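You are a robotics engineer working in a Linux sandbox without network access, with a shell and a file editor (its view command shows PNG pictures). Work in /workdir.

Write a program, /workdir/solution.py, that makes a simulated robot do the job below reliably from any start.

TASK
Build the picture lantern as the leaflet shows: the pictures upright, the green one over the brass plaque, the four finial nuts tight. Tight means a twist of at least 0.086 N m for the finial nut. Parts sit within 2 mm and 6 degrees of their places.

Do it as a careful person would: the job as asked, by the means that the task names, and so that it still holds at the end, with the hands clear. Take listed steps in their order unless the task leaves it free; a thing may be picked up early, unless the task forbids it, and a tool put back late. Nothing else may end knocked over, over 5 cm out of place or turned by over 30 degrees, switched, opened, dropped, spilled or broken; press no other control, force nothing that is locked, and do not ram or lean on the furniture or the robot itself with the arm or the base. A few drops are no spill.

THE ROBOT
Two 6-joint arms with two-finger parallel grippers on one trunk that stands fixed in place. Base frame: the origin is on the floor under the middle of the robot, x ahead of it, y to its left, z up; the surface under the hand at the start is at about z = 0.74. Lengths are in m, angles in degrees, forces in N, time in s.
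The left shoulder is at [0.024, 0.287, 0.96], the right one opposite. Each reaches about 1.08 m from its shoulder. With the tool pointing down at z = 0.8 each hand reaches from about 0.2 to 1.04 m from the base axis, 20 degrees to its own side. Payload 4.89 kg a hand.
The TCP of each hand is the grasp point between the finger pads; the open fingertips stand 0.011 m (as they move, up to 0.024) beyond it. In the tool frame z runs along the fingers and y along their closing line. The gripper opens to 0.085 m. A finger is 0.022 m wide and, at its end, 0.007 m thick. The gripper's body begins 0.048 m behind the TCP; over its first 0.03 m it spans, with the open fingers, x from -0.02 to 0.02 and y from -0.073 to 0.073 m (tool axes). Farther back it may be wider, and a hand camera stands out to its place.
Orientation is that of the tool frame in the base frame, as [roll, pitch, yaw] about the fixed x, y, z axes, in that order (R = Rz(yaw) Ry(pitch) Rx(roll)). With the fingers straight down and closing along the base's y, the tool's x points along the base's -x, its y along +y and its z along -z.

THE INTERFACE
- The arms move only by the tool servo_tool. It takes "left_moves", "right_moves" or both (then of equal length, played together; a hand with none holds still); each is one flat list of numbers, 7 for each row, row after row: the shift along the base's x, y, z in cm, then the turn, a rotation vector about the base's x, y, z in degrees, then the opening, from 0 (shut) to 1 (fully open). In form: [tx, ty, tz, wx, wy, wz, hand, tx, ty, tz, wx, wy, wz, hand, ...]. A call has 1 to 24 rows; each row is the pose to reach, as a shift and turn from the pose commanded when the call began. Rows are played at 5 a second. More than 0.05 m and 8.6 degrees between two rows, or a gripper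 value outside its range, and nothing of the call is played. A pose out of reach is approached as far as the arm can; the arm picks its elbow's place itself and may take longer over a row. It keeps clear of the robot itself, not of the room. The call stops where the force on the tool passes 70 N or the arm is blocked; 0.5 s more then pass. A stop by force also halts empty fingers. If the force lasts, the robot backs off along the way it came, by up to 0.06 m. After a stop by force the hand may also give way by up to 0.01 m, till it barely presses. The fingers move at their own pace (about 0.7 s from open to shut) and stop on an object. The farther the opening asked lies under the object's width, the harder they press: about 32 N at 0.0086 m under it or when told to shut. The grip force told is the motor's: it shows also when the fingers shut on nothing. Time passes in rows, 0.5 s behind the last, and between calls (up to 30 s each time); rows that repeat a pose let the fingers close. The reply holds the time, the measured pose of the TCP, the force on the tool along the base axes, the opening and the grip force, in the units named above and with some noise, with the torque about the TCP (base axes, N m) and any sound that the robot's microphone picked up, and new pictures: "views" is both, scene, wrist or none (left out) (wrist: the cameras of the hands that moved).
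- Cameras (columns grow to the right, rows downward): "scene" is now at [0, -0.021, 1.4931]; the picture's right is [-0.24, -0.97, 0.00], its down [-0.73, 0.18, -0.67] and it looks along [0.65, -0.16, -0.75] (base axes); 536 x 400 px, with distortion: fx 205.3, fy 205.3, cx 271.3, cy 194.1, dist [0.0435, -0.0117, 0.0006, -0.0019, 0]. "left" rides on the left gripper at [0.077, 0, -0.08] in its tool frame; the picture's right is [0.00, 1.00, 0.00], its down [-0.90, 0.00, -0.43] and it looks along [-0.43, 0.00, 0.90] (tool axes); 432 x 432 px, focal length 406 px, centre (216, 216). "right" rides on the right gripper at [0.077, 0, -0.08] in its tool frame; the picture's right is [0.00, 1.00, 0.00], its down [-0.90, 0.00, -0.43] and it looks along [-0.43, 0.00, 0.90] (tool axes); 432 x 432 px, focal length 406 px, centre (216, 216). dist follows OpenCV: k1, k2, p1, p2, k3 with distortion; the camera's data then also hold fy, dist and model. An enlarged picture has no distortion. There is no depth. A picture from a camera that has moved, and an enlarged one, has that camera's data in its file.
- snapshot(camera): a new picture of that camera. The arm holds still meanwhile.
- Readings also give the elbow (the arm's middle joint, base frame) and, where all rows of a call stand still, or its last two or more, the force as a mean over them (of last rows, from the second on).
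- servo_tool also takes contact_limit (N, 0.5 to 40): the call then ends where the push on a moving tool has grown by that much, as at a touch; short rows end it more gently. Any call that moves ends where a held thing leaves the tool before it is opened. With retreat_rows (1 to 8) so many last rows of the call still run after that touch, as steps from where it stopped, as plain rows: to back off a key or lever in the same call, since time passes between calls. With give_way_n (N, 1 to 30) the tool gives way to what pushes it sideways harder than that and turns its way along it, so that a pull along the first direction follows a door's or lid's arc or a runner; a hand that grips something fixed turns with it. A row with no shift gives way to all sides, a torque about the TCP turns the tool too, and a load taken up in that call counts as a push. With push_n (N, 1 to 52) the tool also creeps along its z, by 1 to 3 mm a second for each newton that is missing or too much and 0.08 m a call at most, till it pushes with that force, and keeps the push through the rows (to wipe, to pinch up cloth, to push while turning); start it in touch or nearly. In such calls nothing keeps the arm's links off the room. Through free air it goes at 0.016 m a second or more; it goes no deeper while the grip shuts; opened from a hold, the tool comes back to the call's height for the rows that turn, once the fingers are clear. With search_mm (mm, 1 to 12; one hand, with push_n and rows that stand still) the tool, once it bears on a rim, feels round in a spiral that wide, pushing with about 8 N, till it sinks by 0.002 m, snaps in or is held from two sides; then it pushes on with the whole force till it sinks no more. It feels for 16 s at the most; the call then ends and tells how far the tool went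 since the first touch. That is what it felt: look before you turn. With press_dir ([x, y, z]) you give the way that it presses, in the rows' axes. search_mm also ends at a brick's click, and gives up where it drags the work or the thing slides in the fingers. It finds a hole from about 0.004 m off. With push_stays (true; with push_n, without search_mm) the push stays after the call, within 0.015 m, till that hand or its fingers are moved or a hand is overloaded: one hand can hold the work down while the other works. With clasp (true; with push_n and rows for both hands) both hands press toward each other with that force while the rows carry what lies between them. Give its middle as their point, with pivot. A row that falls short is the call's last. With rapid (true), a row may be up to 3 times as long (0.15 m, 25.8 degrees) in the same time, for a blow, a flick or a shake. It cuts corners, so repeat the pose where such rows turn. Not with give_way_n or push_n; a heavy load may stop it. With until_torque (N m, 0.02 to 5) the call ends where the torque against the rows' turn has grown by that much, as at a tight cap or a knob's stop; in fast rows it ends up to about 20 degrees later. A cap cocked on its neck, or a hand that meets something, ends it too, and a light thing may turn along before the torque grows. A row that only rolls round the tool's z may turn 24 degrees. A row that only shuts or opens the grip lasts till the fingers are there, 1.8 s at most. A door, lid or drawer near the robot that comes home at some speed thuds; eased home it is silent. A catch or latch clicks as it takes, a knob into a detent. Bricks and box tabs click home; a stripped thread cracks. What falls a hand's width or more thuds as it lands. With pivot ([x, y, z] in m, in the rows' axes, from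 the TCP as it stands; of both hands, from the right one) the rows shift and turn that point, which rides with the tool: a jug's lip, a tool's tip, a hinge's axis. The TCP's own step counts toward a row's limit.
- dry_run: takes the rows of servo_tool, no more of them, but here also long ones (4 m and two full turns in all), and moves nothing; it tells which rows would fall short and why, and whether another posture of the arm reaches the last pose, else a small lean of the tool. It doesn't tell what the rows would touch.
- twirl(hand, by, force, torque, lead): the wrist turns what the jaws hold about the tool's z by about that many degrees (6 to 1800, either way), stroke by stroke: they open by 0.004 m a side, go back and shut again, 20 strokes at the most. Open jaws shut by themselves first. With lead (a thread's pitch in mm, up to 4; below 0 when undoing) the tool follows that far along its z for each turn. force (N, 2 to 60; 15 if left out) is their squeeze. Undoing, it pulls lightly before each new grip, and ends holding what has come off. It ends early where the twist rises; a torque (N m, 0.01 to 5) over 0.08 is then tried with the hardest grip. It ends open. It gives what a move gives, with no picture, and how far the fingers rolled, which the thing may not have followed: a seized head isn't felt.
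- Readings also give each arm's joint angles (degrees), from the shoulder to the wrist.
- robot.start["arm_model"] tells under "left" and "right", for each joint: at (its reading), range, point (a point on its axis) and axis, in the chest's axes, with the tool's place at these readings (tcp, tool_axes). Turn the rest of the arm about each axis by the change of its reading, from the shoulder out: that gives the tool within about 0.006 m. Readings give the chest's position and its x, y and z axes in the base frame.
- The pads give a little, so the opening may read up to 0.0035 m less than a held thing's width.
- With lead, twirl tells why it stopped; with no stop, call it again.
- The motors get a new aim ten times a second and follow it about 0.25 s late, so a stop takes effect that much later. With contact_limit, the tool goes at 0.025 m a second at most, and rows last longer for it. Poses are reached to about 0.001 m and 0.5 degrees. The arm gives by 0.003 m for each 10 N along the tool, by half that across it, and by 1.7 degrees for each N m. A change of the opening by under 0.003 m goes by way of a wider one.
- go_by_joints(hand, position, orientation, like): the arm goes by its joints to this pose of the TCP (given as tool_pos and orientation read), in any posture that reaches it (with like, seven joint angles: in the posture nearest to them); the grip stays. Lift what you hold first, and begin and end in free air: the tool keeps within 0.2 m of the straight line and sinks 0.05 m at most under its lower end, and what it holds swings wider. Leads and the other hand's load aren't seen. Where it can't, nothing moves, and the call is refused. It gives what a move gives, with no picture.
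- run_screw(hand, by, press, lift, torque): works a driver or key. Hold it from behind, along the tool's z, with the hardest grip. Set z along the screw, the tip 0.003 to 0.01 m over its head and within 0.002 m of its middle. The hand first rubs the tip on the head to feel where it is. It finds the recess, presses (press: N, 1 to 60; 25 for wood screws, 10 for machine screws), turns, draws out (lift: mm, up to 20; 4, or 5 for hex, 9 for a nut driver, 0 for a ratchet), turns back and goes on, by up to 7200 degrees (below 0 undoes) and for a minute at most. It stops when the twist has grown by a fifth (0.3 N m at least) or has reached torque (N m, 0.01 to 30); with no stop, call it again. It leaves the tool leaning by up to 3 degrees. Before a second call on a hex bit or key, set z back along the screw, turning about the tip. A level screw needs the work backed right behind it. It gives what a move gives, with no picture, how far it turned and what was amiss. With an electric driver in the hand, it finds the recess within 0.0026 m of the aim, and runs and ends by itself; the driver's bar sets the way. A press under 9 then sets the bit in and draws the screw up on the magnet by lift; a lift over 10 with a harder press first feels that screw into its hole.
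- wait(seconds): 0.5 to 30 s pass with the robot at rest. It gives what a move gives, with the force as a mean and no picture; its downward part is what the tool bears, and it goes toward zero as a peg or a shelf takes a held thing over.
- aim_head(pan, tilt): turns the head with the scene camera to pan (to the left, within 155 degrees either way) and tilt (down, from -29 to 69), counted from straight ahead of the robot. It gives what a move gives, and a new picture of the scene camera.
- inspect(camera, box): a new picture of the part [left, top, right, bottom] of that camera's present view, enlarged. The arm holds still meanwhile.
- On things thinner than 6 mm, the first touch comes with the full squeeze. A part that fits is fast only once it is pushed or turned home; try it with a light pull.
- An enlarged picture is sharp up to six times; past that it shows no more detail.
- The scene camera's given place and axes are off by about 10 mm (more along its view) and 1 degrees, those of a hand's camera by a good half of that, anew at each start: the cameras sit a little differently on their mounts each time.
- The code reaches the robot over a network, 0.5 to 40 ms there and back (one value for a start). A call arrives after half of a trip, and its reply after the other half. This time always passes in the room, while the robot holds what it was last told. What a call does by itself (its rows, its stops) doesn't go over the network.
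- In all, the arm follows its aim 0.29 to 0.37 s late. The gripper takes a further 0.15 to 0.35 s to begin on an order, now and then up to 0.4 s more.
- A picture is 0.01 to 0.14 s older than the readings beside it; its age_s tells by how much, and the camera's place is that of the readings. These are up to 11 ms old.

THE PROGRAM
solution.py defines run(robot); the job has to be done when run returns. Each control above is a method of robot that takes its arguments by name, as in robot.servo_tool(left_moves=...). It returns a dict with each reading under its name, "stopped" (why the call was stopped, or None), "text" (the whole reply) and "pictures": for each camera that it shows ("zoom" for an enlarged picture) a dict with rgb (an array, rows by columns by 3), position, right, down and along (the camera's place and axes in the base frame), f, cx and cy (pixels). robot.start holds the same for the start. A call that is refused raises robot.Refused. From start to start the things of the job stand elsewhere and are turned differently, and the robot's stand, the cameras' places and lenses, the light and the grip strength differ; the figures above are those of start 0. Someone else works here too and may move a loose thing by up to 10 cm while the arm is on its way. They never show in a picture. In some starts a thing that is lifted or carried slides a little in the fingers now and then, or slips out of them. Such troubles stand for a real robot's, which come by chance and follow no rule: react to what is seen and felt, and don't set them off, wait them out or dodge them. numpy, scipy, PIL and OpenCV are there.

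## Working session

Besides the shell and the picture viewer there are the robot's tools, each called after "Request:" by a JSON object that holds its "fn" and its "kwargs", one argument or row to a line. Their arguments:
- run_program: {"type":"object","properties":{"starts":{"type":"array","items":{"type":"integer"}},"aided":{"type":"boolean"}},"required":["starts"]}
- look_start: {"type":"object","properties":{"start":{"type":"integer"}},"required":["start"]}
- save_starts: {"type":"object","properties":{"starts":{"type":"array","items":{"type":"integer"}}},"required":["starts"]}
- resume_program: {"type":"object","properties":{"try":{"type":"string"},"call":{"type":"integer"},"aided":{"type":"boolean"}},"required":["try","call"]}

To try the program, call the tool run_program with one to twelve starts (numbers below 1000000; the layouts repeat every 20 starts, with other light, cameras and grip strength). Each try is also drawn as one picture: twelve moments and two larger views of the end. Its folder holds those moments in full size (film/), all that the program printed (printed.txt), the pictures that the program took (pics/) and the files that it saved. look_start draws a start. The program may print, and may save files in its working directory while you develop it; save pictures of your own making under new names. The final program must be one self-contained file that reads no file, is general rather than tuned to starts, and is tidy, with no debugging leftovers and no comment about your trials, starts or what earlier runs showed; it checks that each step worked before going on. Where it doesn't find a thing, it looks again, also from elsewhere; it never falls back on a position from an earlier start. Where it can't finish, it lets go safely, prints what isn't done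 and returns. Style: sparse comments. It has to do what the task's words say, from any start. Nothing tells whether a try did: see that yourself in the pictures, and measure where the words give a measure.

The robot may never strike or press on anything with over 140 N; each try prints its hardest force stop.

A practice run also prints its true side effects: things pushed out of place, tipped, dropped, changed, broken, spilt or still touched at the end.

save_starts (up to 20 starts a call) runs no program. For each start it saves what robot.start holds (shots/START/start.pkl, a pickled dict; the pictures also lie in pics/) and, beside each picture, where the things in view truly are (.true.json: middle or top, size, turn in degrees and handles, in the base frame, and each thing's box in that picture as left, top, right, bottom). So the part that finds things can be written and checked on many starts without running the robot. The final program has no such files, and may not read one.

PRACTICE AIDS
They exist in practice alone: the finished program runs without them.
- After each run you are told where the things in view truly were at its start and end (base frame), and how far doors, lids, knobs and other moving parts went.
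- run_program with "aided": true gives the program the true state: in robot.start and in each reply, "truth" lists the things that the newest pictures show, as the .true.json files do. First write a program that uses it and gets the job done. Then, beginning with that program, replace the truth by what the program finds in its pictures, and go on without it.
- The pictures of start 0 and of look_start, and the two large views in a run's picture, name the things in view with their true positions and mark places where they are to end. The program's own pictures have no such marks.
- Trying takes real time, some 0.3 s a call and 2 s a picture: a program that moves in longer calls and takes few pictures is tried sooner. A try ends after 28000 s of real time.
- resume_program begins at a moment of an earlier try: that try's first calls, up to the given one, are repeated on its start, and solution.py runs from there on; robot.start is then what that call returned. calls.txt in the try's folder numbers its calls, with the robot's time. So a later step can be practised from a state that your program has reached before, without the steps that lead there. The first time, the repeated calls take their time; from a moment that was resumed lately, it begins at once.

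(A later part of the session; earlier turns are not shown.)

```bash
cd /workdir; sed -n 430,846p dev/p5_job.py
```

```text
    def plans(self, part, goal, places, holds):
        """The ways to take the part to one of the places."""
        kind = KINDS[part.kind]
        arms = [arm for arm in self.arms if not arm.load]
        obstacles = self.obstacles(part)
        giver = [apply(T, shape.frame) for arm in self.arms if arm.load for shape, T in hand_of(arm, True)]
        source = standing(part.T[:3, 3], yaw_of(part.T)) if tilt_of(part.T) < 5 else part.T
        for yaw, (lean, higher) in product(range(0, 360, kind.period or 15), holds):
            hold = top_hold(part.kind, yaw, lean, higher)
            grasp = source @ hold
            room = self.room(grasp, kind.width, np.vstack(giver or [obstacles]))
            if room < 0.001:
                continue
            for place, spin in product(places, range(0, 360, kind.period or 90)):
                seat = place @ turn('z', spin - (0 if kind.period else yaw))
                home = self.base @ seat @ hold
                ends = [(source, hold), (self.base @ seat, hold)] + [(self.base @ seat, top_hold('nut', yaw))] * (part.kind == 'nut')
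                high = [shift(z=max(0, self.cruising_height() - T[2, 3])) @ T @ tool for T, tool in ends]
                spares = [min(map(arm.spare_reach, high)) for arm in arms]
                snug = self.room(home, kind.width, obstacles, 10) if max(spares) > -0.005 else 0
                cost = max(0, 0.006 - snug) * 1000 + abs(heading(home)) / 100 + higher / 3
                for arm, spare in zip(arms, spares):
                    if snug > 0.0005 and spare > -0.005:
                        across = max(0, arm.side * (self.base - part.T)[1, 3])
                        yield Plan(cost + self.price(grasp, room, spare) + 8 * across, arm, part, goal, hold, seat)

    def free_places(self, part):
        """Roomy places on the table that both hands reach, in the base's frame."""
        spots = np.array(list(product(np.arange(0.40, 0.63, 0.02), np.arange(-0.26, 0.27, 0.02))))
        merit = np.minimum(cdist(spots, self.obstacles(part)[:, :2]).min(1), 0.13) - 0.1 * cdist(spots, [part.T[:2, 3]])[:, 0]
        places = []
        for _ in range(3):
            places.append(spots[np.argmax(merit)])
            merit[cdist(spots, places[-1:])[:, 0] < 0.08] = -1
        return [inv(self.base) @ shift(x, y, self.table) for x, y in places]

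    def choose(self, goals, parts):
        """The cheapest plan for the goal that is hardest to serve, or else for moving a part to where it can be taken."""
        kind = goals[0].kind
        plain = [(0, 0), (14, 0)] if kind in ('post', 'panel') else [(0, 0)]
        awkward = list(product((0, 14, -14, 28, -28), (0, 6) if kind in ('nut', 'light') else (0,)))
        for holds in (plain, awkward):
            best = [cheapest(plan for part in parts for plan in self.plans(part, goal, [goal.T], holds)) for goal in goals]
            if any(best):
                return max(filter(None, best), key=lambda plan: plan.cost)
        if kind != 'panel':
            return cheapest(plan for part in parts for plan in self.plans(part, None, self.free_places(part), awkward))
        return None

    def side_plans(self, part):
        """The ways to pick up a fallen part; one with a seat only lays it down there, in the open."""
        obstacles, place = self.obstacles(part), self.base @ self.free_places(part)[0]
        _, half, length = part.shape.corners.max(0)
        twins = [part] + [Thing(part.kind, part.colour, upended(part.shape, part.T))] * (part.kind in ('post', 'tube'))
        for twin, (hold, cost, passable) in product(twins, side_holds(part.kind) if part.kind != 'roof' else []):
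            grasp = twin.T @ hold
            room = self.room(grasp, width_in(part.kind, hold), obstacles)
            lying = turn('x', np.copysign(90, -hold[1, 2])) @ shift(z=-length / 2)
            seat = None if passable else inv(self.base) @ standing(place[:3, 3] + half * UP, -heading(lying @ hold)) @ lying
            for arm in self.arms if room > 0.001 else ():
                spare = min(arm.spare_reach(T) for T in (grasp, shift(z=self.cruising_height() + 0.06 - grasp[2, 3]) @ grasp))
                if spare > -0.005:
                    yield Plan(cost + self.price(grasp, room, spare) - 2 * arm.side * grasp[1, 3], arm, twin, None, hold, seat)

    # ------------------------------------------------------------ fetching a part

    def spot(self, arm, part, slack):
        """The part's pose as the hand's own camera sees it."""
        points = around(part.shape, part.T, slack * MM + 0.004)
        views, others = [arm.look(points)], self.surroundings(part) + [(self.lantern(), self.base)] + hand_of(arm)
        if arm.other.load:
            views, others = views + [arm.other.look(points)], others + hand_of(arm.other)
            free, frame = freedom(4, 4, 4, 3, 3, 3), pose(part.middle)
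        elif tilt_of(part.T) > 5:
            free, frame = freedom(slack, slack, 0.2, 0.3, 0.3, slack), pose(part.middle)
        else:
            lean = {'panel': (2.5, 0), 'post': (1, 1)}.get(part.kind, (0, 0))
            free, frame = freedom(slack, slack, 0.2, *lean, slack * 0.6 * bool(KINDS[part.kind].period)), part.T
        fit = search(views, part.shape, part.T, free, others, frame)
        for view in views: keep('spot ' + part.kind, view, items=[(part.kind, fit.T)], others=others)  #dbg
        log('   spot', part, fmt(inv(part.T) @ fit.T), round(fit.score, 2), fit.count)
        if fit.score < 0.35 and not self.on_lantern(part):
            raise Lost(part)
        return fit.T if fit.score > 0.35 else part.T

    def fetch(self, plan):
        """Takes the part up, or over from the other hand."""
        arm, part, giver = plan.arm, plan.part, plan.arm.other.load and plan.arm.other
        width, grasp = width_in(part.kind, plan.hold) * MM, part.T @ plan.hold
        way = -grasp[:3, 2] if giver else unit(UP - grasp[2, 1] * grasp[:3, 1])
        extent = apply(inv(plan.hold), part.shape.corners) @ grasp[:3, :3].T @ way
        self.things = [thing for thing in self.things if not np.allclose(thing.middle, part.middle)]
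        self.tried.append(grasp)
        arm.opening = width + 0.014
        self.travel(arm, pose(max(0.07, 0.13 + extent.min(), extent.max() + 0.04) * way) @ grasp)
        part.T = self.spot(arm, part, 2 if self.on_lantern(part) else 7)
        grasp = part.T @ plan.hold
        above = pose((extent.max() + 0.03) * way) @ grasp
        if not self.travel(arm, above, contact_limit=6):
            raise Lost(part)
        self.settle(arm, above, np.zeros(3), 0.0006)
        if not arm.play(path(arm.aim, grasp, 0.005, ease=False) + [grasp], contact_limit=6, give_way_n=8):
            raise Lost(part)
        if not giver:
            self.spot(arm, part, 1.5)
        origin = self.base @ self.free_places(part)[0] @ turn('z', -yaw_of(plan.hold @ DOWN)) if giver else part.T
        load = Load(part, inv(arm.tool) @ part.T, width, origin)
        if part.kind == 'nut' and any(gap(self.base @ goal.T @ shift(z=0.004), part.T)[0] < 0.006 for goal in STEPS[-1]):
            self.unscrew(arm)
        arm.grip(0)
        arm.load = load
        log('   gripped', arm.width, arm.force, fmt(inv(grasp) @ arm.tool))
        if arm.holds() and giver:
            self.let_go(giver, -giver.aim[:3, 2], 0.07)
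        elif arm.holds():
            self.rise(arm, 0.03, way)
        if not arm.holds():
            raise Lost(part)

    def drag(self, part):
        """Slides a part that no hand can take toward the open, with the shut fingertips on top of it."""
        obstacles, points = self.obstacles(part), apply(part.T, part.shape.frame)
        top = part.middle + part.shape.corners[:, 1].max() * UP
        choices = []
        for arm, yaw, lean, along in product(self.arms, range(-120, 121, 15), (0, 20, -20), (0, -0.25, 0.25)):
            tool = pointing(top + 2 * along * (part.middle - part.T[:3, 3]), yaw, lean) @ shift(z=-fingertip(0) * MM)
            room, spare = self.room(tool, 0, obstacles, 2), arm.spare_reach(shift(z=0.16) @ tool)
            if room > 0.002 and spare > 0:
                choices.append(Plan(self.price(tool, room, spare) + 4 * abs(along), arm, part, None, tool, None))
        if not choices or abs(tilt_of(part.T) - 90) > 30 or points[:, 2].min() > self.table + 0.005:
            return
        arm, tool = cheapest(choices).arm, cheapest(choices).hold
        way = max(np.c_[circle(1), np.zeros(32)], key=lambda way: sum(cdist(points + d * way, obstacles).min() for d in (0.01, 0.02, 0.04, 0.06)))
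        log('DRAG', part, arm.name, 'heading %.0f tilt %.0f' % (heading(tool), 180 - tilt_of(tool)), way, 'call', self.robot.n)
        self.tried.append(tool)
        arm.opening = 0.0
        if self.travel(arm, shift(z=0.15) @ tool) and self.touch_down(arm, tool[2, 3]):
            arm.play(path(arm.aim, pose(0.06 * way) @ arm.aim, 0.004, ease=False), push_n=3, press_dir=[0, 0, -1], contact_limit=12)
            log('   dragged', fmt(inv(tool) @ arm.tool), arm.force)
            arm.aim = arm.tool

    def hold_out(self, goals, parts):
        """Picks up a fallen part by its sides and holds it out; gives the other hand's plan for it."""
        plan = cheapest(plan for part in parts for plan in self.side_plans(part))
        if plan is None:
            for part in parts[:1]:
                self.drag(part)
            raise Lost(goals[0])
        arm, part = plan.arm, plan.part
        log('SIDE', part, arm.name, 'cost %.2f' % plan.cost, 'heading %.0f tilt %.0f' % (heading(part.T @ plan.hold), 180 - tilt_of(part.T @ plan.hold)), 'hold', fmt(plan.hold), 'call', self.robot.n)
        self.station(arm.other)
        self.fetch(plan)
        if plan.seat is not None:
            self.set_down(arm, self.base @ plan.seat)
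            raise Lost(part)
        slant = pose(np.add(MEETING, self.table * UP)) @ turn('x', arm.side * (180 - tilt_of(plan.hold)) / 2) @ shift(z=-plan.hold[2, 3])
        self.travel(arm, max((slant @ turn('z', k) @ plan.hold for k in (0, 180)), key=tilt_of))
        part.T = arm.tool @ arm.load.held
        plan = arm.holds() and self.choose(goals, [part])
        if not plan:
            raise Lost(part)
        return plan

    def carry(self, arm, place):
        """Brings the load over that place, at cruising height; False if it has left the hand."""
        hover = shift(z=max(0, self.cruising_height() - place[2, 3])) @ place @ inv(arm.load.held)
        self.travel(arm, hover)
        return arm.holds()

    def let_go(self, arm, way=UP, distance=0.03):
        arm.grip(max(arm.width, arm.load.width if arm.load else 0) + 0.01)
        arm.load = None
        self.rise(arm, distance, way)

    def set_down(self, arm, place):
        part, held = arm.load[:2]
        if self.carry(arm, place):
            self.touch_down(arm, (place @ inv(held))[2, 3])
            part.T = pose((*(arm.tool @ held)[:2, 3], place[2, 3]), place[:3, :3])
            self.things.append(part)
        self.let_go(arm)

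    def empty_hands(self):
        for arm in sorted(self.arms, key=Arm.holds):
            if arm.holds():
                self.set_down(arm, arm.load.origin)
            elif arm.load or arm.opening < FULL_OPENING:
                self.let_go(arm, -arm.aim[:3, 2], 0.05)

    # ------------------------------------------------------------ fitting a part

    def sight_lantern(self, arm, views, hiding):
        """The base's pose for the arm's own view; the other view is shifted to agree with it."""
        lantern = self.lantern()
        fits = []
        for view in views:
            others = hiding + hand_of(arm, view.arm is not arm)
            fit = search([view], lantern, self.base, freedom(4, 4, 0.5, 0.1, 0.1, 2), others)
            if fit.score < 0.6:
                wider = search([view], lantern, self.base, freedom(12, 12, 0.5, 0.1, 0.1, 10), others)
                fit = wider if wider.score > fit.score + 0.1 else fit
            built = [(goal.shape, fit.T @ goal.T) for goal in self.built]
            fine = refine([view], SHAPES['base'], fit.T, freedom(0.3, 0.3, 0.2, 0.03, 0.03, 0.3), others + built)
            fits.append(Fit(fine.T, fit.score, fit.count))
            log('   base by', view.arm.name, fmt(inv(self.base) @ fit.T), round(fit.score, 2), fit.count, 'fine', fmt(inv(fit.T) @ fine.T), round(fine.score, 2), fine.count)
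        own, other = (fit.score > 0.4 and fit.count > 60 for fit in fits)
        if not (own or other):
            return None
        base = fits[0 if own else 1].T
        if own and other:
            views[1].reported = base @ inv(fits[1].T) @ views[1].reported
        self.base = standing((*base[:2, 3], self.table), yaw_of(base))
        return base

    def sight(self, arm):
        """Measures with both hands' cameras how the load sits in the hand; gives the base's pose."""
        part, held = arm.load[:2]
        T = arm.tool @ held
        points = np.vstack([around(SHAPES['base'], self.base, 0.004), around(part.shape, T, 0.004)])
        views = [arm.look(points), arm.other.look(points)]
        T = views[0].tool @ held
        base = self.sight_lantern(arm, views, [(part.shape, T)])
        if base is None:
            return None
        others = [(self.lantern(), base)] + hand_of(arm)
        spin = 8 if part.kind == 'roof' else 1.5
        tilt = (0.1, 0.2) if part.kind == 'nut' else (1, 4)
        for free in (freedom(2.5, 0.7, 4, *tilt, spin), freedom(10, 0.7, 12, tilt[0], 18, spin)):
            fit = search(views, part.shape, T, free, others, frame=views[0].tool @ shift(z=0.012))
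            log('   held change', fmt(inv(T) @ fit.T), round(fit.score, 2), fit.count)
            if fit.score > 0.55:
                break
        for view in views: keep('sight ' + part.kind, view, items=[(part.kind, fit.T), ('base', base)], others=others)  #dbg
        if fit.score > 0.4:
            arm.load = arm.load._replace(held=inv(views[0].tool) @ fit.T)
        return base

    def follow_lantern(self, arm):
        """Finds the lantern again without emptying that hand."""
        self.travel(arm, shift(z=0.05) @ arm.aim)
        views = [arm.look(), arm.other.look()]
        hiding = hand_of(arm) + ([(arm.load.part.shape, arm.tool @ arm.load.held)] if arm.load else [])
        for stop in TOURS[0] + TOURS[1]:
            if self.find_lantern(Survey(views, self.table, self.surroundings() + hiding)):
                return
            if not arm.other.crowds(self.overlook(arm.other, *stop)):
                self.station(arm.other, stop)
                views.append(arm.other.look())
        raise Trouble('the base was not found again')

    def wiggle(self, arm):
        square = [(1, 0), (1, 1), (0, 1), (-1, 1), (-1, 0), (-1, -1), (0, -1), (1, -1), (1, 0), (0, 0), (0, 0)]
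        arm.play([shift(x * MM, y * MM) @ arm.aim for x, y in square], push_n=2, press_dir=[0, 0, -1])
        arm.aim = arm.tool

    def insert(self, arm, seat):
        """Lowers the load to its seat; gives how far above that it stays."""
        part, held = arm.load[:2]
        kind = KINDS[part.kind]
        home = seat @ inv(held)
        floor, lift = home[2, 3], self.table + kind.entry * MM - seat[2, 3]
        start = shift(z=lift + 0.005) @ home
        if arm.aim[2, 3] > start[2, 3] + 0.03 and not arm.go(shift(z=0.005) @ start, contact_limit=6):
            return arm.tool[2, 3] - floor
        self.settle(arm, start, held[:3, 3], kind.aim * MM, seat[:3, 1] if part.kind == 'panel' else None)
        for _ in range(4):
            for height, step in ((lift - 0.005, 0.001), (0.009, 0.003), (-0.006, 0.001)):
                if not self.lower(arm, floor + height, step):
                    break
            stuck = arm.tool[2, 3] - floor
            log('   touch', fmt(inv(seat) @ arm.tool @ held), arm.force)
            deep = NUT_RESTS if part.kind == 'nut' else 0.001
            if stuck < (-0.004 if part.kind == 'post' else deep) or not arm.holds():
                break
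            self.wiggle(arm)
            log('   wiggled', fmt(inv(seat) @ arm.tool @ held), arm.force)
            if not deep < arm.tool[2, 3] - floor < stuck - 0.0008:
                break
        return arm.tool[2, 3] - floor

    def fit_in(self, plan):
        """Brings the part to its seat and keeps hold of it; False if it has left the hand."""
        arm, kind = plan.arm, KINDS[plan.part.kind]
        least, most = (0.001, NUT_RESTS + 0.0005) if plan.part.kind == 'nut' else (-0.004, 0.003)
        blocked = 0
        for _ in range(6):
            if not self.carry(arm, self.base @ plan.seat):
                return False
            self.watch(arm.other, self.base @ plan.seat @ plan.hold)
            base = self.sight(arm)
            if base is None:
                self.follow_lantern(arm)
                continue
            seat = base @ plan.seat
            if not kind.period:
                seat = seat @ turn('z', yaw_of(arm.tool @ arm.load.held) - yaw_of(seat))
            high = self.insert(arm, seat)
            if not arm.holds() or least < high < most:
                return arm.holds()
            log('!! not seated', high)
            depth = self.table + kind.entry * MM - (arm.tool @ arm.load.held)[2, 3]
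            self.rise(arm, max(0, depth) + 0.005)
            blocked += depth < -0.004
            if blocked > 1:
                break
        raise Lost(plan.part)

    def screw(self, arm):
        """Turns the nut in the hand until the twist is reached; False if it never is."""
        square = pointing((arm.tool @ arm.load.held)[:3, 3] + KINDS['nut'].grip * MM * UP, heading(arm.aim))
        distance, angle = gap(square, arm.tool)
        if distance > 0.004 or angle > 1.5:
            arm.grip(arm.width + 0.01)
            arm.go(square, step=0.005)
            self.settle(arm, square, np.zeros(3), 0.0004)
        for _ in range(5):
            arm.twirl(1800, NUT_TORQUE)
            if arm.stopped:
                break
        return 'torque asked' in (arm.stopped or '')

    def unscrew(self, arm):
        for _ in range(3):
            arm.twirl(-1800, 2 * NUT_TORQUE)
            if arm.width < KINDS['nut'].width * MM + 0.002:
                return
        raise Trouble('a nut is stuck on its rod')

    def check(self, arm, goal):
        """The part's pose in the frame of its seat, if it is seen near there."""
        error, start = None, heading(arm.aim)
        for more in (0, 40, -40):
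            self.face(arm, apply(self.base, (0, 0, 0.09)), 0.3, start + more, 15)
            self.watch(arm.other, arm.aim)
            points = np.vstack([around(SHAPES['base'], self.base, 0.004), around(goal.shape, self.base @ goal.T, 0.01)])
            views = [arm.look(points), arm.other.look(points)]
            base = self.sight_lantern(arm, views, [(goal.shape, self.base @ goal.T)])
            if base is None:
                self.follow_lantern(arm)
                continue
            others = [(self.lantern(), base)] + hand_of(arm)
            fit = search(views, goal.shape, base @ goal.T @ shift(z=0.002), freedom(1.5, 1.5, 4, 1, 1, 2), others)
            if fit.score < 0.6:
                perched = search(views, goal.shape, base @ goal.T @ shift(z=0.01), freedom(8, 8, 8, 6, 6, 10), others)
                log('   perched', fmt(inv(base @ goal.T) @ perched.T), round(perched.score, 2), perched.count)
                fit = perched if perched.score > max(0.6, fit.score + 0.1) else fit
            for view in views: keep('check ' + goal.kind, view, items=[(goal.kind, fit.T)], others=others)  #dbg
            log('   placed', fmt(inv(base @ goal.T) @ fit.T), round(fit.score, 2), fit.count)
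            if fit.score > 0.53:
                error = inv(base @ goal.T) @ fit.T
                if np.linalg.norm(error[:3, 3]) < SEATED:
                    break
        return error

    def review(self, arm, goal, fast):
        """Counts the goal as built, or notes its part as one to be fitted again; False if none is seen there."""
        error = self.check(arm, goal)
        if error is not None and fast and np.linalg.norm(error[:3, 3]) < SEATED:
            self.built.append(goal)
            self.tried.clear()
        elif error is not None:
            log('!! sits badly')
            self.things.append(Thing(goal.kind, goal.colour, self.base @ goal.T @ error))
        return error is not None

    def carry_out(self, goals):
        """One attempt at one of these goals."""
        parts = self.parts(goals[0])
        parts = [part for part in parts if self.on_lantern(part)] or parts
        plan = self.choose(goals, parts) or self.hold_out(goals, parts)
        arm, part, goal = plan.arm, plan.part, plan.goal
        log('PLAN', part, 'RELAY' * (goal is None), arm.name, 'cost %.2f' % plan.cost, 'headings %.0f %.0f' % (heading(part.T @ plan.hold), heading(self.base @ plan.seat @ plan.hold)), 'lean %.0f' % (180 - tilt_of(plan.hold)), 'call', self.robot.n, self.robot.last['time_s'])
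        if not arm.other.load:
            self.watch(arm.other, self.base @ plan.seat @ plan.hold)
        self.fetch(plan)
        if goal is None:
            return self.set_down(arm, self.base @ plan.seat)
        fitted = self.fit_in(plan)
        fast = part.kind != 'nut' or (fitted and self.screw(arm))
        self.let_go(arm)
        if np.linalg.norm((arm.tool - self.base @ plan.seat)[:2, 3]) > 0.04 or not self.review(arm, goal, fast):
            raise Lost(part)

    def build(self):
        self.get_ready()
        save(self, 'ready')  #dbg
        for step in STEPS:
            for _ in range(3 * len(step) + 6):
                goals = [goal for goal in step if goal not in self.built]
                if not goals:
                    break
                try:
                    self.carry_out(goals)
                    save(self, 'built%d' % len(self.built))  #dbg
                except Lost as lost:
                    log('!! LOST', lost, 'call', self.robot.n); report_truth(self)
                    self.empty_hands()
                    self.look_for(goals)
                    save(self, 'lost%d' % self.robot.n)  #dbg
            if any(goal not in self.built for goal in step):
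                raise Trouble(f'the {step[0]} could not be put in its place')


def run(robot):
    robot = Spy(robot)  #dbg
    job = Job(robot)
    resume(job)  #dbg
    try:
        job.build()
    except (Trouble, robot.Refused) as trouble:
        print(f'Stopped: {trouble}.')
        job.empty_hands()
    job.withdraw()
    report_truth(job)  #dbg
    if job.wanted():
        print('Not done:', ', '.join(map(str, job.wanted())))
```

```bash
cd /workdir; cat dev/p4_arm.py dev/build.py dev/devtools.py
```

```text
# ---------------------------------------------------------------- one arm

CAMERA = pose((0.077, 0, -0.08), Rotation.from_euler('xyz', [-25.5, 0, 90], degrees=True).as_matrix())
FOCAL_LENGTH, PICTURE = 406, 432
DOWN = turn('y', 180)
FULL_OPENING = 0.085
METRES_PER_DEGREE = 0.005
ARM_LENGTH, WRIST_ASIDE, WRIST_AHEAD, WRIST_LENGTH = 0.816, 0.131, 0.1, 0.242
ELBOW_ROOM, SIDE_ROOM, WRIST_RANGE = 0.17, 0.63, 125

# A part in a hand: its pose in the tool's frame, its width between the fingers and where it may be put back.
Load = namedtuple('Load', 'part held width origin')


def pointing(position, yaw, lean=0.0):
    """A tool pose with the fingers down, leaning ahead by lean; at yaw 0 the camera is on the robot's side."""
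    return standing(position, yaw) @ turn('y', -lean) @ DOWN


def looking(point, distance, yaw, lean=0.0):
    return pointing(point, yaw, lean) @ pose(-CAMERA[:3, 3] - distance * CAMERA[:3, 2])


def heading(tool):
    return np.degrees(np.arctan2(-tool[0, 1], tool[1, 1]))


def between(A, B, fractions):
    """Tool poses on the way from A to B; the wrist never turns by way of the back."""
    yaw_a, yaw_b = heading(A), heading(B)
    lean_a, lean_b = (pose(rotation=(turn('z', -yaw) @ T)[:3, :3]) for yaw, T in ((yaw_a, A), (yaw_b, B)))
    swing = untwist(inv(lean_a) @ lean_b)
    return [standing(A[:3, 3] + f * (B - A)[:3, 3], yaw_a + f * (yaw_b - yaw_a)) @ lean_a @ twist(f * swing) for f in fractions]


def path(A, B, step=0.04, ease=True):
    """Rows from A to B; easing out lets the arm arrive without a left-over error."""
    distance, angle = gap(A, B)
    length = max(distance, (angle + abs(heading(B) - heading(A)) - abs(wrap(heading(B) - heading(A)))) * METRES_PER_DEGREE * 1.1,
                 abs(heading(B) - heading(A)) * METRES_PER_DEGREE, 1e-6)
    tail = [left for left in (0.024, 0.009, 0.003, 0.001) if ease and left < min(0.7 * length, step)]
    main = length - (tail[0] if tail else 0)
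    marks = np.r_[np.linspace(0, main, int(np.ceil(main / step)) + 1)[1:], length - np.array(tail[1:] + [0] * bool(tail))]
    return between(A, B, marks / length)


class Arm:
    def __init__(self, robot, name):
        self.robot, self.name = robot, name
        self.side = 1 if name == 'left' else -1
        self.shoulder = np.add(robot.start['chest position'], robot.start['arm_model'][name]['point'][0])
        self.other, self.load, self.side_room = None, None, SIDE_ROOM
        self.mount = np.eye(4)
        self.read(robot.start)
        self.aim, self.stopped = self.tool, None
        self.opening = min(self.width, FULL_OPENING)

    def read(self, reply):
        def reading(key):
            return np.array(reply[f'{self.name}_{key}'], float)

        self.tool = pose(reading('tool_pos'), Rotation.from_euler('xyz', reading('orientation'), degrees=True).as_matrix())
        self.width = float(reading('grip_width'))
        self.force = reading('mean force' if f'{self.name}_mean force' in reply else 'force')  #dbg
        self.torque = reading('ft_torque')  #dbg
        self.joints = reading('joint angles').tolist()

    def call(self, control, **arguments):
        reply = getattr(self.robot, control)(**arguments)
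        self.read(reply)
        self.other.read(reply)
        self.stopped = reply['stopped']

    def rows(self, poses):
        shifts = [100 * (T - self.aim)[:3, 3] for T in poses]
        turns = [Rotation.from_matrix((T @ inv(self.aim))[:3, :3]).as_rotvec(degrees=True) for T in poses]
        return {f'{self.name}_moves': np.c_[shifts, turns, np.full(len(poses), self.opening / FULL_OPENING)].ravel().tolist()}

    def play(self, poses, **options):
        """Moves through the poses; False if the arm was stopped or fell short."""
        while poses:
            count = 1
            while count < min(24, len(poses)) and gap(self.aim, poses[count])[1] < 120:
                count += 1
            batch, poses = poses[:count], poses[count:]
            self.call('servo_tool', **self.rows(batch), **options)
            distance, angle = gap(batch[-1], self.tool)
            if self.stopped or distance > 0.004 or angle > 3:
                self.aim = self.tool
                return False
            self.aim = batch[-1]
        return True

    def go(self, *targets, step=0.04, **options):
        corners = [self.aim, *targets]
        rows = [T for a, b in zip(corners, corners[1:]) for T in path(a, b, step, ease=b is targets[-1])]
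        return self.play(rows + rows[-1:], **options)

    def posture(self, tool):
        """The joints from the elbow to the camera at that tool pose, and how much reach is left."""
        wrist = apply(tool, (0, 0, -WRIST_LENGTH)) - self.shoulder
        pan = np.arctan2(wrist[1], wrist[0]) + self.side * np.arcsin(WRIST_ASIDE / max(np.hypot(*wrist[:2]), WRIST_ASIDE))
        plane = np.array([[np.cos(pan), np.sin(pan), 0], UP])
        ahead = WRIST_AHEAD * unit(plane @ tool[:3, 2]) @ QUARTER_TURN
        end = plane @ wrist - ahead
        elbow = (end + np.sqrt(max(ARM_LENGTH ** 2 - end @ end, 0)) * unit(end) @ QUARTER_TURN) / 2
        joints = self.shoulder + np.array([elbow @ plane, end @ plane, wrist - ahead @ plane, wrist])
        return np.vstack([joints, tool[:3, 3], (tool @ CAMERA)[:3, 3]]), ARM_LENGTH - np.linalg.norm(end)

    def spare_reach(self, tool):
        joints, spare = self.posture(tool)
        return spare if np.max(self.side * joints[:, 1]) < self.side_room and abs(heading(tool)) < WRIST_RANGE else -1

    def outline(self, tool):
        joints = self.posture(tool)[0]
        return np.linspace(joints[:-1], joints[1:], 6).reshape(-1, 3)

    def crowds(self, tool, others=None):
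        """Whether the arm at that pose comes too near the other one, as it stands or at those poses."""
        theirs = np.vstack([self.other.outline(T) for T in others or [self.other.aim]])
        return cdist(self.outline(tool), theirs).min() < ELBOW_ROOM

    def anchor(self, target):
        """A short move that leaves no doubt about the commanded pose."""
        angles = Rotation.from_matrix(target[:3, :3]).as_euler('xyz', degrees=True)
        self.call('go_by_joints', hand=self.name, position=target[:3, 3].tolist(), orientation=angles.tolist(), like=self.joints)
        self.aim = target

    def grip(self, opening):
        self.opening = float(np.clip(opening, 0, FULL_OPENING))
        self.play([self.aim] * 3)

    def holds(self):
        return self.load is not None and -min(0.005, self.load.width / 2) < self.width - self.load.width < 0.003

    def hang(self, tool):
        """How far the fingers or the load reach below the TCP at that pose."""
        corners = apply(self.load.held, self.load.part.shape.corners) if self.load else np.zeros((1, 3))
        return max(0.024, -np.min(corners @ tool[2, :3]))

    def twirl(self, degrees, torque):
        self.call('twirl', hand=self.name, by=degrees, force=15, torque=torque, lead=float(np.copysign(THREAD_PITCH, degrees)))
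        self.aim, self.opening = self.tool, self.width
        log('   twirl', degrees, fmt(self.tool), self.width, self.force, self.torque, self.robot.last['time_s'])

    def view(self, picture):
        view = View(picture, self.mount)
        view.tool = pose(self.tool[:3, 3], view.reported[:3, :3] @ CAMERA[:3, :3].T)
        view.reported = view.tool @ CAMERA
        view.fingers, view.arm = finger_shape(self.width / MM), self
        return view

    def look(self, points=None):
        """A picture, enlarged round the points if any are given."""
        if points is None:
            return self.view(self.robot.snapshot(camera=self.name)['pictures'][self.name])
        local = apply(inv(self.tool @ CAMERA @ self.mount), points)
        pixels = np.clip(FOCAL_LENGTH * local[:, :2] / local[:, 2:] + PICTURE / 2, 0, PICTURE)
        side = int(np.clip(np.ptp(pixels, axis=0).max() + 8, PICTURE / 6, PICTURE))
        left, top = np.clip((pixels.min(0) + pixels.max(0) - side) / 2, 0, PICTURE - side).astype(int).tolist()
        return self.view(self.robot.inspect(camera=self.name, box=[left, top, left + side, top + side])['pictures']['zoom'])
import sys,glob,base64,re
# usage: build.py final | build.py dev [experiment.py] [state.pkl]
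src=''.join(open(f).read() for f in sorted(glob.glob('/workdir/dev/p[0-9]_*.py')))
if sys.argv[1]=='final':
    src=''.join(l for l in src.splitlines(True) if '#dbg' not in l and not re.match(r'\s*(log|keep)\(',l))
else:
    src+=open('/workdir/dev/devtools.py').read()
    state=[a for a in sys.argv[2:] if a.endswith('.pkl')]
    src+='\nSTATE=%r\n'%(base64.b64encode(open(state[0],'rb').read()) if state else None)
    for a in sys.argv[2:]:
        if a.endswith('.py'): src+=open(a).read()
compile(src,'solution.py','exec')
open('/workdir/solution.py','w').write(src)
print(len(src.splitlines()),'lines')


import pickle, base64, builtins, time, re
np.set_printoptions(precision=3, suppress=True, linewidth=200)
_log = open('log.txt', 'w')
def log(*a):
    builtins.print(*a, file=_log, flush=True)
def print(*a):
    log(*a); builtins.print(*a)
class Spy:
    """Counts calls and keeps the truth."""
    def __init__(self, robot, n=0):
        self._r = robot; self.start = robot.start; self.Refused = robot.Refused; self.n = n; self.last = robot.start
        self.truth = robot.start.get('truth'); self.verbose = False
    def __getattr__(self, name):
        f = getattr(self._r, name)
        def g(**k):
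            self.n += 1
            try: r = f(**k)
            except self.Refused as e:
                log('!! REFUSED', self.n, name, e); raise
            if 'time_s' in r: self.last = r
            if r.get('truth'): self.truth = r['truth']
            extra = r.get('text', '').split('head pan')[-1].split('\n')[1:]
            extra = [e for e in extra if e.strip() and 'joints allow' not in e and 'truth' not in e[:8]]
            if extra and name not in ('inspect', 'snapshot'): log('   [%d] %s: %s' % (self.n, name, ' | '.join(extra).replace('the force on the tool changed by as much as was asked; the commanded pose now lies on the row\'s line, as far along as the tool got', 'touch')[:600]))
            return r
        return g
TRUE = {'lantern base':'base','battery tea light':'light','diffuser tube':'tube','corner post':'post','lantern roof':'roof','finial nut':'nut','peg board':'board','panel rack':'rack','summer panel':'yellow panel','winter panel':'blue panel','spring panel':'green panel','autumn panel':'orange panel'}
def true_pose(t):
    T = standing((t['centre'][0], t['centre'][1], t['foot_top_z'][0]), t['yaw'])
    return T @ shift(y=0.001) if t['name'] == 'lantern base' else T
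_views = open('views.pkl', 'wb')
def keep(tag, view, **k):
    k['others'] = [(o.solids, T) for o, T in k.get('others', ())]
    pickle.dump(dict(tag=tag, rgb=view.rgb.astype(np.uint8), f=view.f, centre=view.centre, reported=view.reported, mount=view.mount, tool=view.tool, arm=view.arm.name, width=view.arm.width, n=view.arm.robot.n, **k), _views); _views.flush()
def fmt(T):
    return '%s mm %s deg' % (np.round(T[:3, 3] * 1000, 2), np.round(Rotation.from_matrix(T[:3, :3]).as_euler('xyz', degrees=True), 2))
def report_stock(job):
    log('STOCK', len(job.things), 'base', fmt(job.base), '; '.join('%s %.2f %s%s' % (t, getattr(t, 'score', 0), np.round(t.T[:2, 3], 3), ' tilt %.0f' % tilt_of(t.T) if tilt_of(t.T) > 5 else '') for t in job.things))
def report_truth(job):
    if job.robot.start.get('truth') is None: return
    job.robot.snapshot(camera='scene')
    log('TRUTH', '; '.join('%s %s y%.0f t%.0f' % (TRUE.get(t['name'], t['name']), t['centre'], t['yaw'], t['tilt']) for t in job.robot.truth))
GOALS = [g for step in STEPS for g in step]
def save(job, tag):
    pickle.dump(dict(n=job.robot.n, base=job.base, table=job.table, mounts=[a.mount for a in job.arms], openings=[a.opening for a in job.arms],
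                     built=[GOALS.index(g) for g in job.built], things=[(t.kind, t.colour, t.T, getattr(t, 'score', 0)) for t in job.things]), open('state_%s.pkl' % tag, 'wb'))
    log('== saved', tag, 'at call', job.robot.n, 'time', job.robot.last['time_s'])
def resume(job):
    if STATE is None: return
    s = pickle.loads(base64.b64decode(STATE))
    job.robot.n, job.base, job.table, job.built = s['n'], s['base'], s['table'], [GOALS[i] for i in s['built']]
    for a, m, o in zip(job.arms, s['mounts'], s['openings']): a.mount, a.opening = m, o
    job.things = []
    for kind, colour, T, score in s['things']: job.things.append(Thing(kind, colour, T)); job.things[-1].score = score
    job.get_ready = lambda: None
```

```bash
cd /workdir; grep -n 'PLAN' runs/025_start142/log.txt | cut -c1-160; awk '/PLAN brown roof/{f=1} f{print} /PLAN brass nut/{c++; if(c==1) exit}' runs/025_start142/log.txt | cut -c1-230 | head -90; tail -2 runs/025_start142/log.txt | cut -c1-1500; cat dev/e_fault.py
```

```text
28:PLAN light  right cost 2.36 headings -3 -40 lean 0 call 54 101.9
46:PLAN light  right cost 5.32 headings -40 -40 lean 0 call 75 148.6
63:PLAN tube RELAY right cost 0.01 headings 2 -0 lean 0 call 96 184.9
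70:PLAN tube  right cost 0.40 headings -0 -40 lean 0 call 110 216.7
88:PLAN tube  left cost 0.61 headings -41 -40 lean 0 call 131 253.3
103:PLAN post  right cost 2.34 headings -89 50 lean 14 call 154 295.7
119:PLAN post  right cost 1.81 headings -1 -40 lean 14 call 179 347.3
147:PLAN post  left cost 4.12 headings 51 -41 lean 14 call 212 406.1
170:PLAN post  right cost 3.45 headings -42 -41 lean 14 call 242 464.6
190:PLAN post RELAY right cost 0.45 headings -89 -0 lean 0 call 268 515.2
197:PLAN post  right cost 0.41 headings -0 -41 lean 0 call 282 549.3
214:PLAN post  right cost 0.41 headings -1 -41 lean 0 call 305 591.1
236:PLAN blue panel  left cost 3.48 headings 17 -41 lean 0 call 336 647.2
254:PLAN blue panel  left cost 7.19 headings -41 -41 lean 0 call 358 693.0
270:PLAN orange panel  left cost 6.31 headings 18 49 lean 14 call 380 732.7
286:PLAN yellow panel  left cost 3.48 headings 18 -41 lean 0 call 401 772.8
305:PLAN green panel  left cost 3.56 headings 18 49 lean 0 call 432 833.4
323:PLAN green panel  left cost 7.32 headings 49 49 lean 0 call 452 872.0
339:PLAN roof  right cost 0.41 headings -1 -41 lean 0 call 474 911.1
357:PLAN roof  left cost 0.61 headings -41 -41 lean 0 call 497 952.4
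373:PLAN nut  left cost 7.19 headings -2 -41 lean 0 call 521 994.2
396:PLAN nut  left cost 11.41 headings 2 -42 lean 0 call 546 1190.3
427:PLAN nut RELAY left cost 0.01 headings -3 0 lean 0 call 577 1570.1
434:PLAN nut  left cost 9.27 headings 0 -42 lean 0 call 591 1606.8
455:PLAN nut  left cost 2.81 headings 3 -42 lean 0 call 615 1808.7
480:PLAN nut  right cost 2.84 headings -6 -43 lean 0 call 647 2027.2
== saved built15 at call 672 time 2232.2
TRUTH base [0.799, 0.012, 0.799] y-134 t0; post [0.743, 0.01, 0.8] y-133 t0; post [0.801, -0.045, 0.8] y-44 t0; post [0.856, 0.012, 0.8] y46 t0; post [0.798, 0.067, 0.8] y136 t0; green panel [0.771, 0.038, 0.801] y46 t0; yellow panel [0.772, -0.018, 0.801] y-44 t0; blue panel [0.828, 0.04, 0.801] y-43 t0; roof [0.8, 0.011, 0.864] y-134 t0; nut [0.743, 0.01, 0.862] y-43 t0; nut [0.798, 0.068, 0.862] y-179 t0; nut [0.856, 0.012, 0.862] y148 t0; nut [0.801, -0.046, 0.863] y81 t0

import warnings; warnings.simplefilter('ignore')
_check, _choose, _out = Job.check, Job.choose, Job.carry_out
done = set()
def once(key):
    if key in done: return False
    done.add(key); return True
def check(self, arm, goal):
    error = _check(self, arm, goal)
    if error is not None and len(self.built) in BAD and once(('bad', len(self.built))):
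        log('FAULT sits badly', goal); return error @ shift(z=0.0017 - error[2, 3])
    return error
def choose(self, goals, parts):
    if len(self.built) in RELAY and once(('relay', len(self.built))):
        log('FAULT relay', goals[0])
        return cheapest(plan for part in parts for plan in self.plans(part, None, self.free_places(part), [(0, 0)]))
    return _choose(self, goals, parts)
_carry = Job.carry
def carry(self, arm, place):
    k = len(self.built)
    if k in MOVE and once(('move', k)):
        old = self.base; self.base = shift(-0.05, 0.04 if k % 2 else -0.04) @ old @ turn('z', 14); log('FAULT base', fmt(old))
        place = self.base @ inv(old) @ place
    return _carry(self, arm, place)
Job.check, Job.choose, Job.carry = check, choose, carry
BAD, RELAY, MOVE = (0, 1, 3, 6, 9, 10, 11), (1, 4, 12), (5, 8, 13)
```

```bash
cd /workdir; cat dev/p1_geom.py
```

```text
"""Builds the picture lantern with two arms, guided by edge models fitted to the hand cameras' pictures."""
from collections import namedtuple
from contextlib import suppress
from functools import cached_property, lru_cache
from itertools import product

import cv2
import numpy as np
from scipy.optimize import least_squares
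from scipy.spatial.distance import cdist
from scipy.spatial.transform import Rotation

MM = 1e-3
UP = np.array([0.0, 0.0, 1.0])
QUARTER_TURN = np.array([[0, 1], [-1, 0]])


# ---------------------------------------------------------------- poses (4 x 4 matrices)

def pose(position=(0, 0, 0), rotation=None):
    T = np.eye(4)
    T[:3, 3] = position
    if rotation is not None:
        T[:3, :3] = rotation
    return T


def shift(x=0.0, y=0.0, z=0.0):
    return pose((x, y, z))


def turn(axis, degrees):
    return pose(rotation=Rotation.from_euler(axis, degrees, degrees=True).as_matrix())


def twist(six):
    return pose(six[:3], Rotation.from_rotvec(six[3:]).as_matrix())


def untwist(T):
    return np.r_[T[:3, 3], Rotation.from_matrix(T[:3, :3]).as_rotvec()]


def inv(T):
    return pose(-T[:3, :3].T @ T[:3, 3], T[:3, :3].T)


def apply(T, points):
    return np.asarray(points, float) @ T[:3, :3].T + T[:3, 3]


def unit(v):
    v = np.asarray(v, float)
    return v / np.maximum(np.linalg.norm(v, axis=-1, keepdims=True), 1e-12)


def wrap(degrees, period=360.0):
    return (degrees + period / 2) % period - period / 2


def yaw_of(T):
    return np.degrees(np.arctan2(T[1, 0], T[0, 0]))


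def tilt_of(T):
    return np.degrees(np.arccos(np.clip(T[2, 2], -1, 1)))


def standing(position, yaw=0.0):
    return pose(position) @ turn('z', yaw)


def gap(A, B):
    """Distance (m) and angle (degrees) between two poses."""
    d = untwist(inv(A) @ B)
    return np.linalg.norm(d[:3]), np.degrees(np.linalg.norm(d[3:]))


# ---------------------------------------------------------------- shapes of the parts (built in mm)

class Shape:
    """Edges with the normals of their two faces, and convex solids that hide what lies behind them."""

    def __init__(self):
        self.edges = np.zeros((0, 13))
        self.solids = []

    def lines(self, a, b, normal1, normal2, crease):
        columns = [np.broadcast_to(c, np.shape(a)) for c in (a * MM, b * MM, normal1, normal2)]
        self.edges = np.vstack([self.edges, np.column_stack(columns + [np.full(len(a), crease)])])
        return self

    def rim(self, outline, z):
        loop = np.c_[outline, np.full(len(outline), z)]
        return self.lines(loop, np.roll(loop, -1, 0), UP, UP, True)

    def loft(self, rings, creases=(), foot=True, solid=True):
        """A skin over rings of (outline, z), from the bottom up."""
        loops = [np.c_[outline, np.full(len(outline), z)] for outline, z in rings]
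        faces = [-UP] + [unit(np.cross(np.roll(a, -1, 0) - a, b - a)) for a, b in zip(loops, loops[1:])] + [UP]
        for k, loop in enumerate(loops):
            if k or foot:
                self.lines(loop, np.roll(loop, -1, 0), faces[k], faces[k + 1], k in creases)
            if k:
                self.lines(loops[k - 1], loop, np.roll(faces[k], 1, 0), faces[k], False)
        if solid:
            for (low, z0), (high, z1) in zip(rings, rings[1:]):
                every = max(1, len(low) // 12) if len(low) > 20 else 1
                if z1 > z0:
                    self.solid(low[::every], z0, z1, high[::every])
        return self

    def solid(self, low, z0, z1, high=None):
        high = np.c_[low if high is None else high, np.full(len(low), z1)] * MM
        low = np.c_[low, np.full(len(low), z0)] * MM
        normals = unit(np.cross(np.roll(low, -1, 0) - low, high - low))
        planes = np.vstack([np.c_[normals, np.sum(normals * low, 1)], [0, 0, 1, z1 * MM], [0, 0, -1, -z0 * MM]])
        self.solids.append((planes, np.vstack([low, high])))
        return self

    def prism(self, outline, z0, z1, foot=True):
        return self.loft([(outline, z0), (outline, z1)], creases=(1,), foot=foot)

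    def lathe(self, profile, at=(0, 0), sides=36, **options):
        return self.loft([(circle(radius, at, sides), z) for radius, z in profile], **options)

    def add(self, other, T):
        R = T[:3, :3]
        a, b, n1, n2, crease = np.split(other.edges, [3, 6, 9, 12], 1)
        self.edges = np.vstack([self.edges, np.c_[apply(T, a), apply(T, b), n1 @ R.T, n2 @ R.T, crease]])
        for planes, corners in other.solids:
            normals = planes[:, :3] @ R.T
            self.solids.append((np.c_[normals, planes[:, 3] + normals @ T[:3, 3]], apply(T, corners)))
        return self

    @property
    def corners(self):
        return np.vstack([corners for _, corners in self.solids])

    def distance(self, points):
        """How far outside the solids each point lies, at the least."""
        return np.min([np.max(points @ planes[:, :3].T - planes[:, 3], 1) for planes, _ in self.solids], 0)

    @cached_property
    def filling(self):
        """Points scattered through the solids, more of them toward the outside."""
        low, high = self.corners.min(0), self.corners.max(0)
        points = low + (high - low) * (0.02 + 0.96 * np.random.default_rng(0).beta(0.6, 0.6, (3000, 3)))
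        return points[self.distance(points) < 0]

    @cached_property
    def frame(self):
        """Points along the solids' edges and across their faces."""
        points = []
        for _, corners in self.solids:
            low, high = corners.reshape(2, -1, 3)
            for start, end in ((low, high), (high, high.mean(0))):
                for share in np.linspace(0, 1, int(np.linalg.norm(end - start, axis=1).max() / 0.008) + 2)[int(start is high):]:
                    loop = start + share * (end - start)
                    for a, b in zip(loop, np.roll(loop, -1, 0)):
                        points.append(np.linspace(a, b, int(np.linalg.norm(b - a) / 0.008) + 1, endpoint=False))
        return np.vstack(points)


QUADRANTS = np.array([[1, 1], [-1, 1], [-1, -1], [1, -1]])


def circle(radius, at=(0, 0), sides=32):
    angles = np.arange(sides) * 2 * np.pi / sides
    return np.c_[np.cos(angles), np.sin(angles)] * radius + at


def oblong(length, width, at=(0, 0), rounding=0.0):
    corners = QUADRANTS * [length / 2 - rounding, width / 2 - rounding] + at
    if not rounding:
        return corners
    arcs = np.radians(90 * np.arange(4)[:, None] + np.linspace(0, 90, 4))
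    return (corners[:, None] + rounding * np.stack([np.cos(arcs), np.sin(arcs)], -1)).reshape(-1, 2)


RODS = QUADRANTS * 40.0
DECK, WELL_FLOOR, POCKET_FLOOR, EAVES, ROOF_TOP, ROD_TOP = 20.0, 16.0, 16.0, 104.0, 109.6, 119.0
POST_LENGTH, PANEL_WIDTH, PANEL_HEIGHT, PANEL_THICKNESS, THREAD_PITCH = 88.0, 69.0, 83.0, 3.8, 0.8


def base_shape():
    shape = Shape().prism(oblong(112, 112, rounding=6), 0, DECK, foot=False).rim(circle(19.35), DECK)
    for rod in RODS:
        shape.rim(oblong(18.6, 18.6, rod), DECK)
        shape.lathe([(2.3, POCKET_FLOOR), (2.3, 108), (2.5, 108), (2.5, ROD_TOP - 0.9), (1.6, ROD_TOP)], rod, 12)
    return shape


def post_shape():
    def section(half):
        side = np.array([[half, -half], [half, -2.3], [5, -2.3], [5, 2.3], [half, 2.3]])
        return np.vstack([side @ np.linalg.matrix_power(QUARTER_TURN, k) for k in range(4)])

    rings = [(section(8.2), 0), (section(8.95), 1.5), (section(8.95), POST_LENGTH - 1.5), (section(8.2), POST_LENGTH)]
    shape = Shape().loft(rings, creases=(3,), solid=False).rim(circle(2.95, sides=16), POST_LENGTH)
    shape.solid(oblong(10, 10), 0, POST_LENGTH)
    for k, quadrant in enumerate(QUADRANTS):
        shape.solid(oblong(6.65, 6.65, quadrant * 5.625), 1, POST_LENGTH - 1)
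        lips = np.array([[8.95, -2.3, 2], [8.95, 2.3, 2]])
        shape.add(Shape().lines(lips, lips + (POST_LENGTH - 4) * UP, (1, 0, 0), (1, 0, 0), True), turn('z', 90 * k))
    return shape


def panel_shape():
    half, cut = PANEL_WIDTH / 2, 2.0
    face = np.array([[half - cut, 0], [half, cut], [half, PANEL_HEIGHT], [-half, PANEL_HEIGHT], [-half, cut], [cut - half, 0]])
    sheet = Shape().loft([(face, -PANEL_THICKNESS / 2), (face, PANEL_THICKNESS / 2)], creases=(0, 1))
    sheet.edges[-len(face):, 12] = True
    return Shape().add(sheet, turn('x', 90))


def roof_shape():
    thickness = ROOF_TOP - EAVES
    shape = Shape().prism(oblong(108, 108, rounding=6), 0, thickness, foot=False).rim(circle(32.5), thickness)
    for rod in RODS:
        shape.rim(circle(2.95, rod, 16), thickness)
    shape.solid(circle(32, sides=12), thickness, 14, circle(10, sides=12))
    return shape.lathe([(9, 14), (9, 36.3), (5.7, 40)], sides=24, creases=(2,), foot=False)


def rack_shape():
    shape = Shape().prism(oblong(60, 210), 0, 5, foot=False)
    for slot in RACK_SLOTS:
        shape.solid(oblong(54, 17, (0, slot)), 5, 24)
    return shape


RACK_SLOTS = (np.arange(4) - 1.5) * 52.5
BOARD_PEGS = (np.arange(4) - 1.5) * 45.0
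RACK_FLOOR, BOARD_TOP = 5.0, 8.0
SHAPES = {
    'base': base_shape(),
    'light': Shape().lathe([(17.9, 0), (18.9, 1), (18.9, 15), (17, 17.2)], creases=(3,))
                    .lathe([(2.9, 17.2), (5, 24), (0.9, 36.2)], sides=12),
    'tube': Shape().lathe([(23, 0), (23, 60)], creases=(1,)).rim(circle(19.6), 60),
    'post': post_shape(),
    'panel': panel_shape(),
    'roof': roof_shape(),
    'nut': Shape().lathe([(8.85, 0), (8.9, 13.9), (7.55, 19), (3.15, 23.7), (2, 25)], sides=24),
    'rack': rack_shape(),
    'board': Shape().prism(oblong(50, 180), 0, BOARD_TOP, foot=False),
    'leaflet': Shape().loft([(oblong(300, 422), 0), (oblong(2, 422), 260)], creases=(1,)),
}


def fingertip(width):
    """How far beyond the TCP the fingers end at that opening (both in mm)."""
    return np.sqrt(57 ** 2 - (width / 2 - 5.5) ** 2) - 33


@lru_cache(maxsize=64)
def finger_shape(width):
    shape, half, tip = Shape(), width / 2, fingertip(width)
    for side in (1, -1):
        shape.solid(oblong(23, 8, (0, side * (half + 3.5))), tip - 40, tip)
        shape.solid(oblong(17, 14, (0, side * (half + 7))), tip - 40, tip - 6)
        shape.solid(oblong(40, 72, (0, side * 36)), -80, tip - 38, oblong(32, 33, (0, side * (half + 15.5))))
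    return shape


HAND_BODY = (Shape().solid(oblong(40, 86), -100, -47, oblong(36, 44)).solid(circle(40, sides=8), -200, -100)
             .solid(circle(65, sides=8), -310, -185).solid(oblong(26, 34, (-42, 0)), -120, -81)
             .solid(oblong(66, 30, (69, 0)), -125, -80))
```

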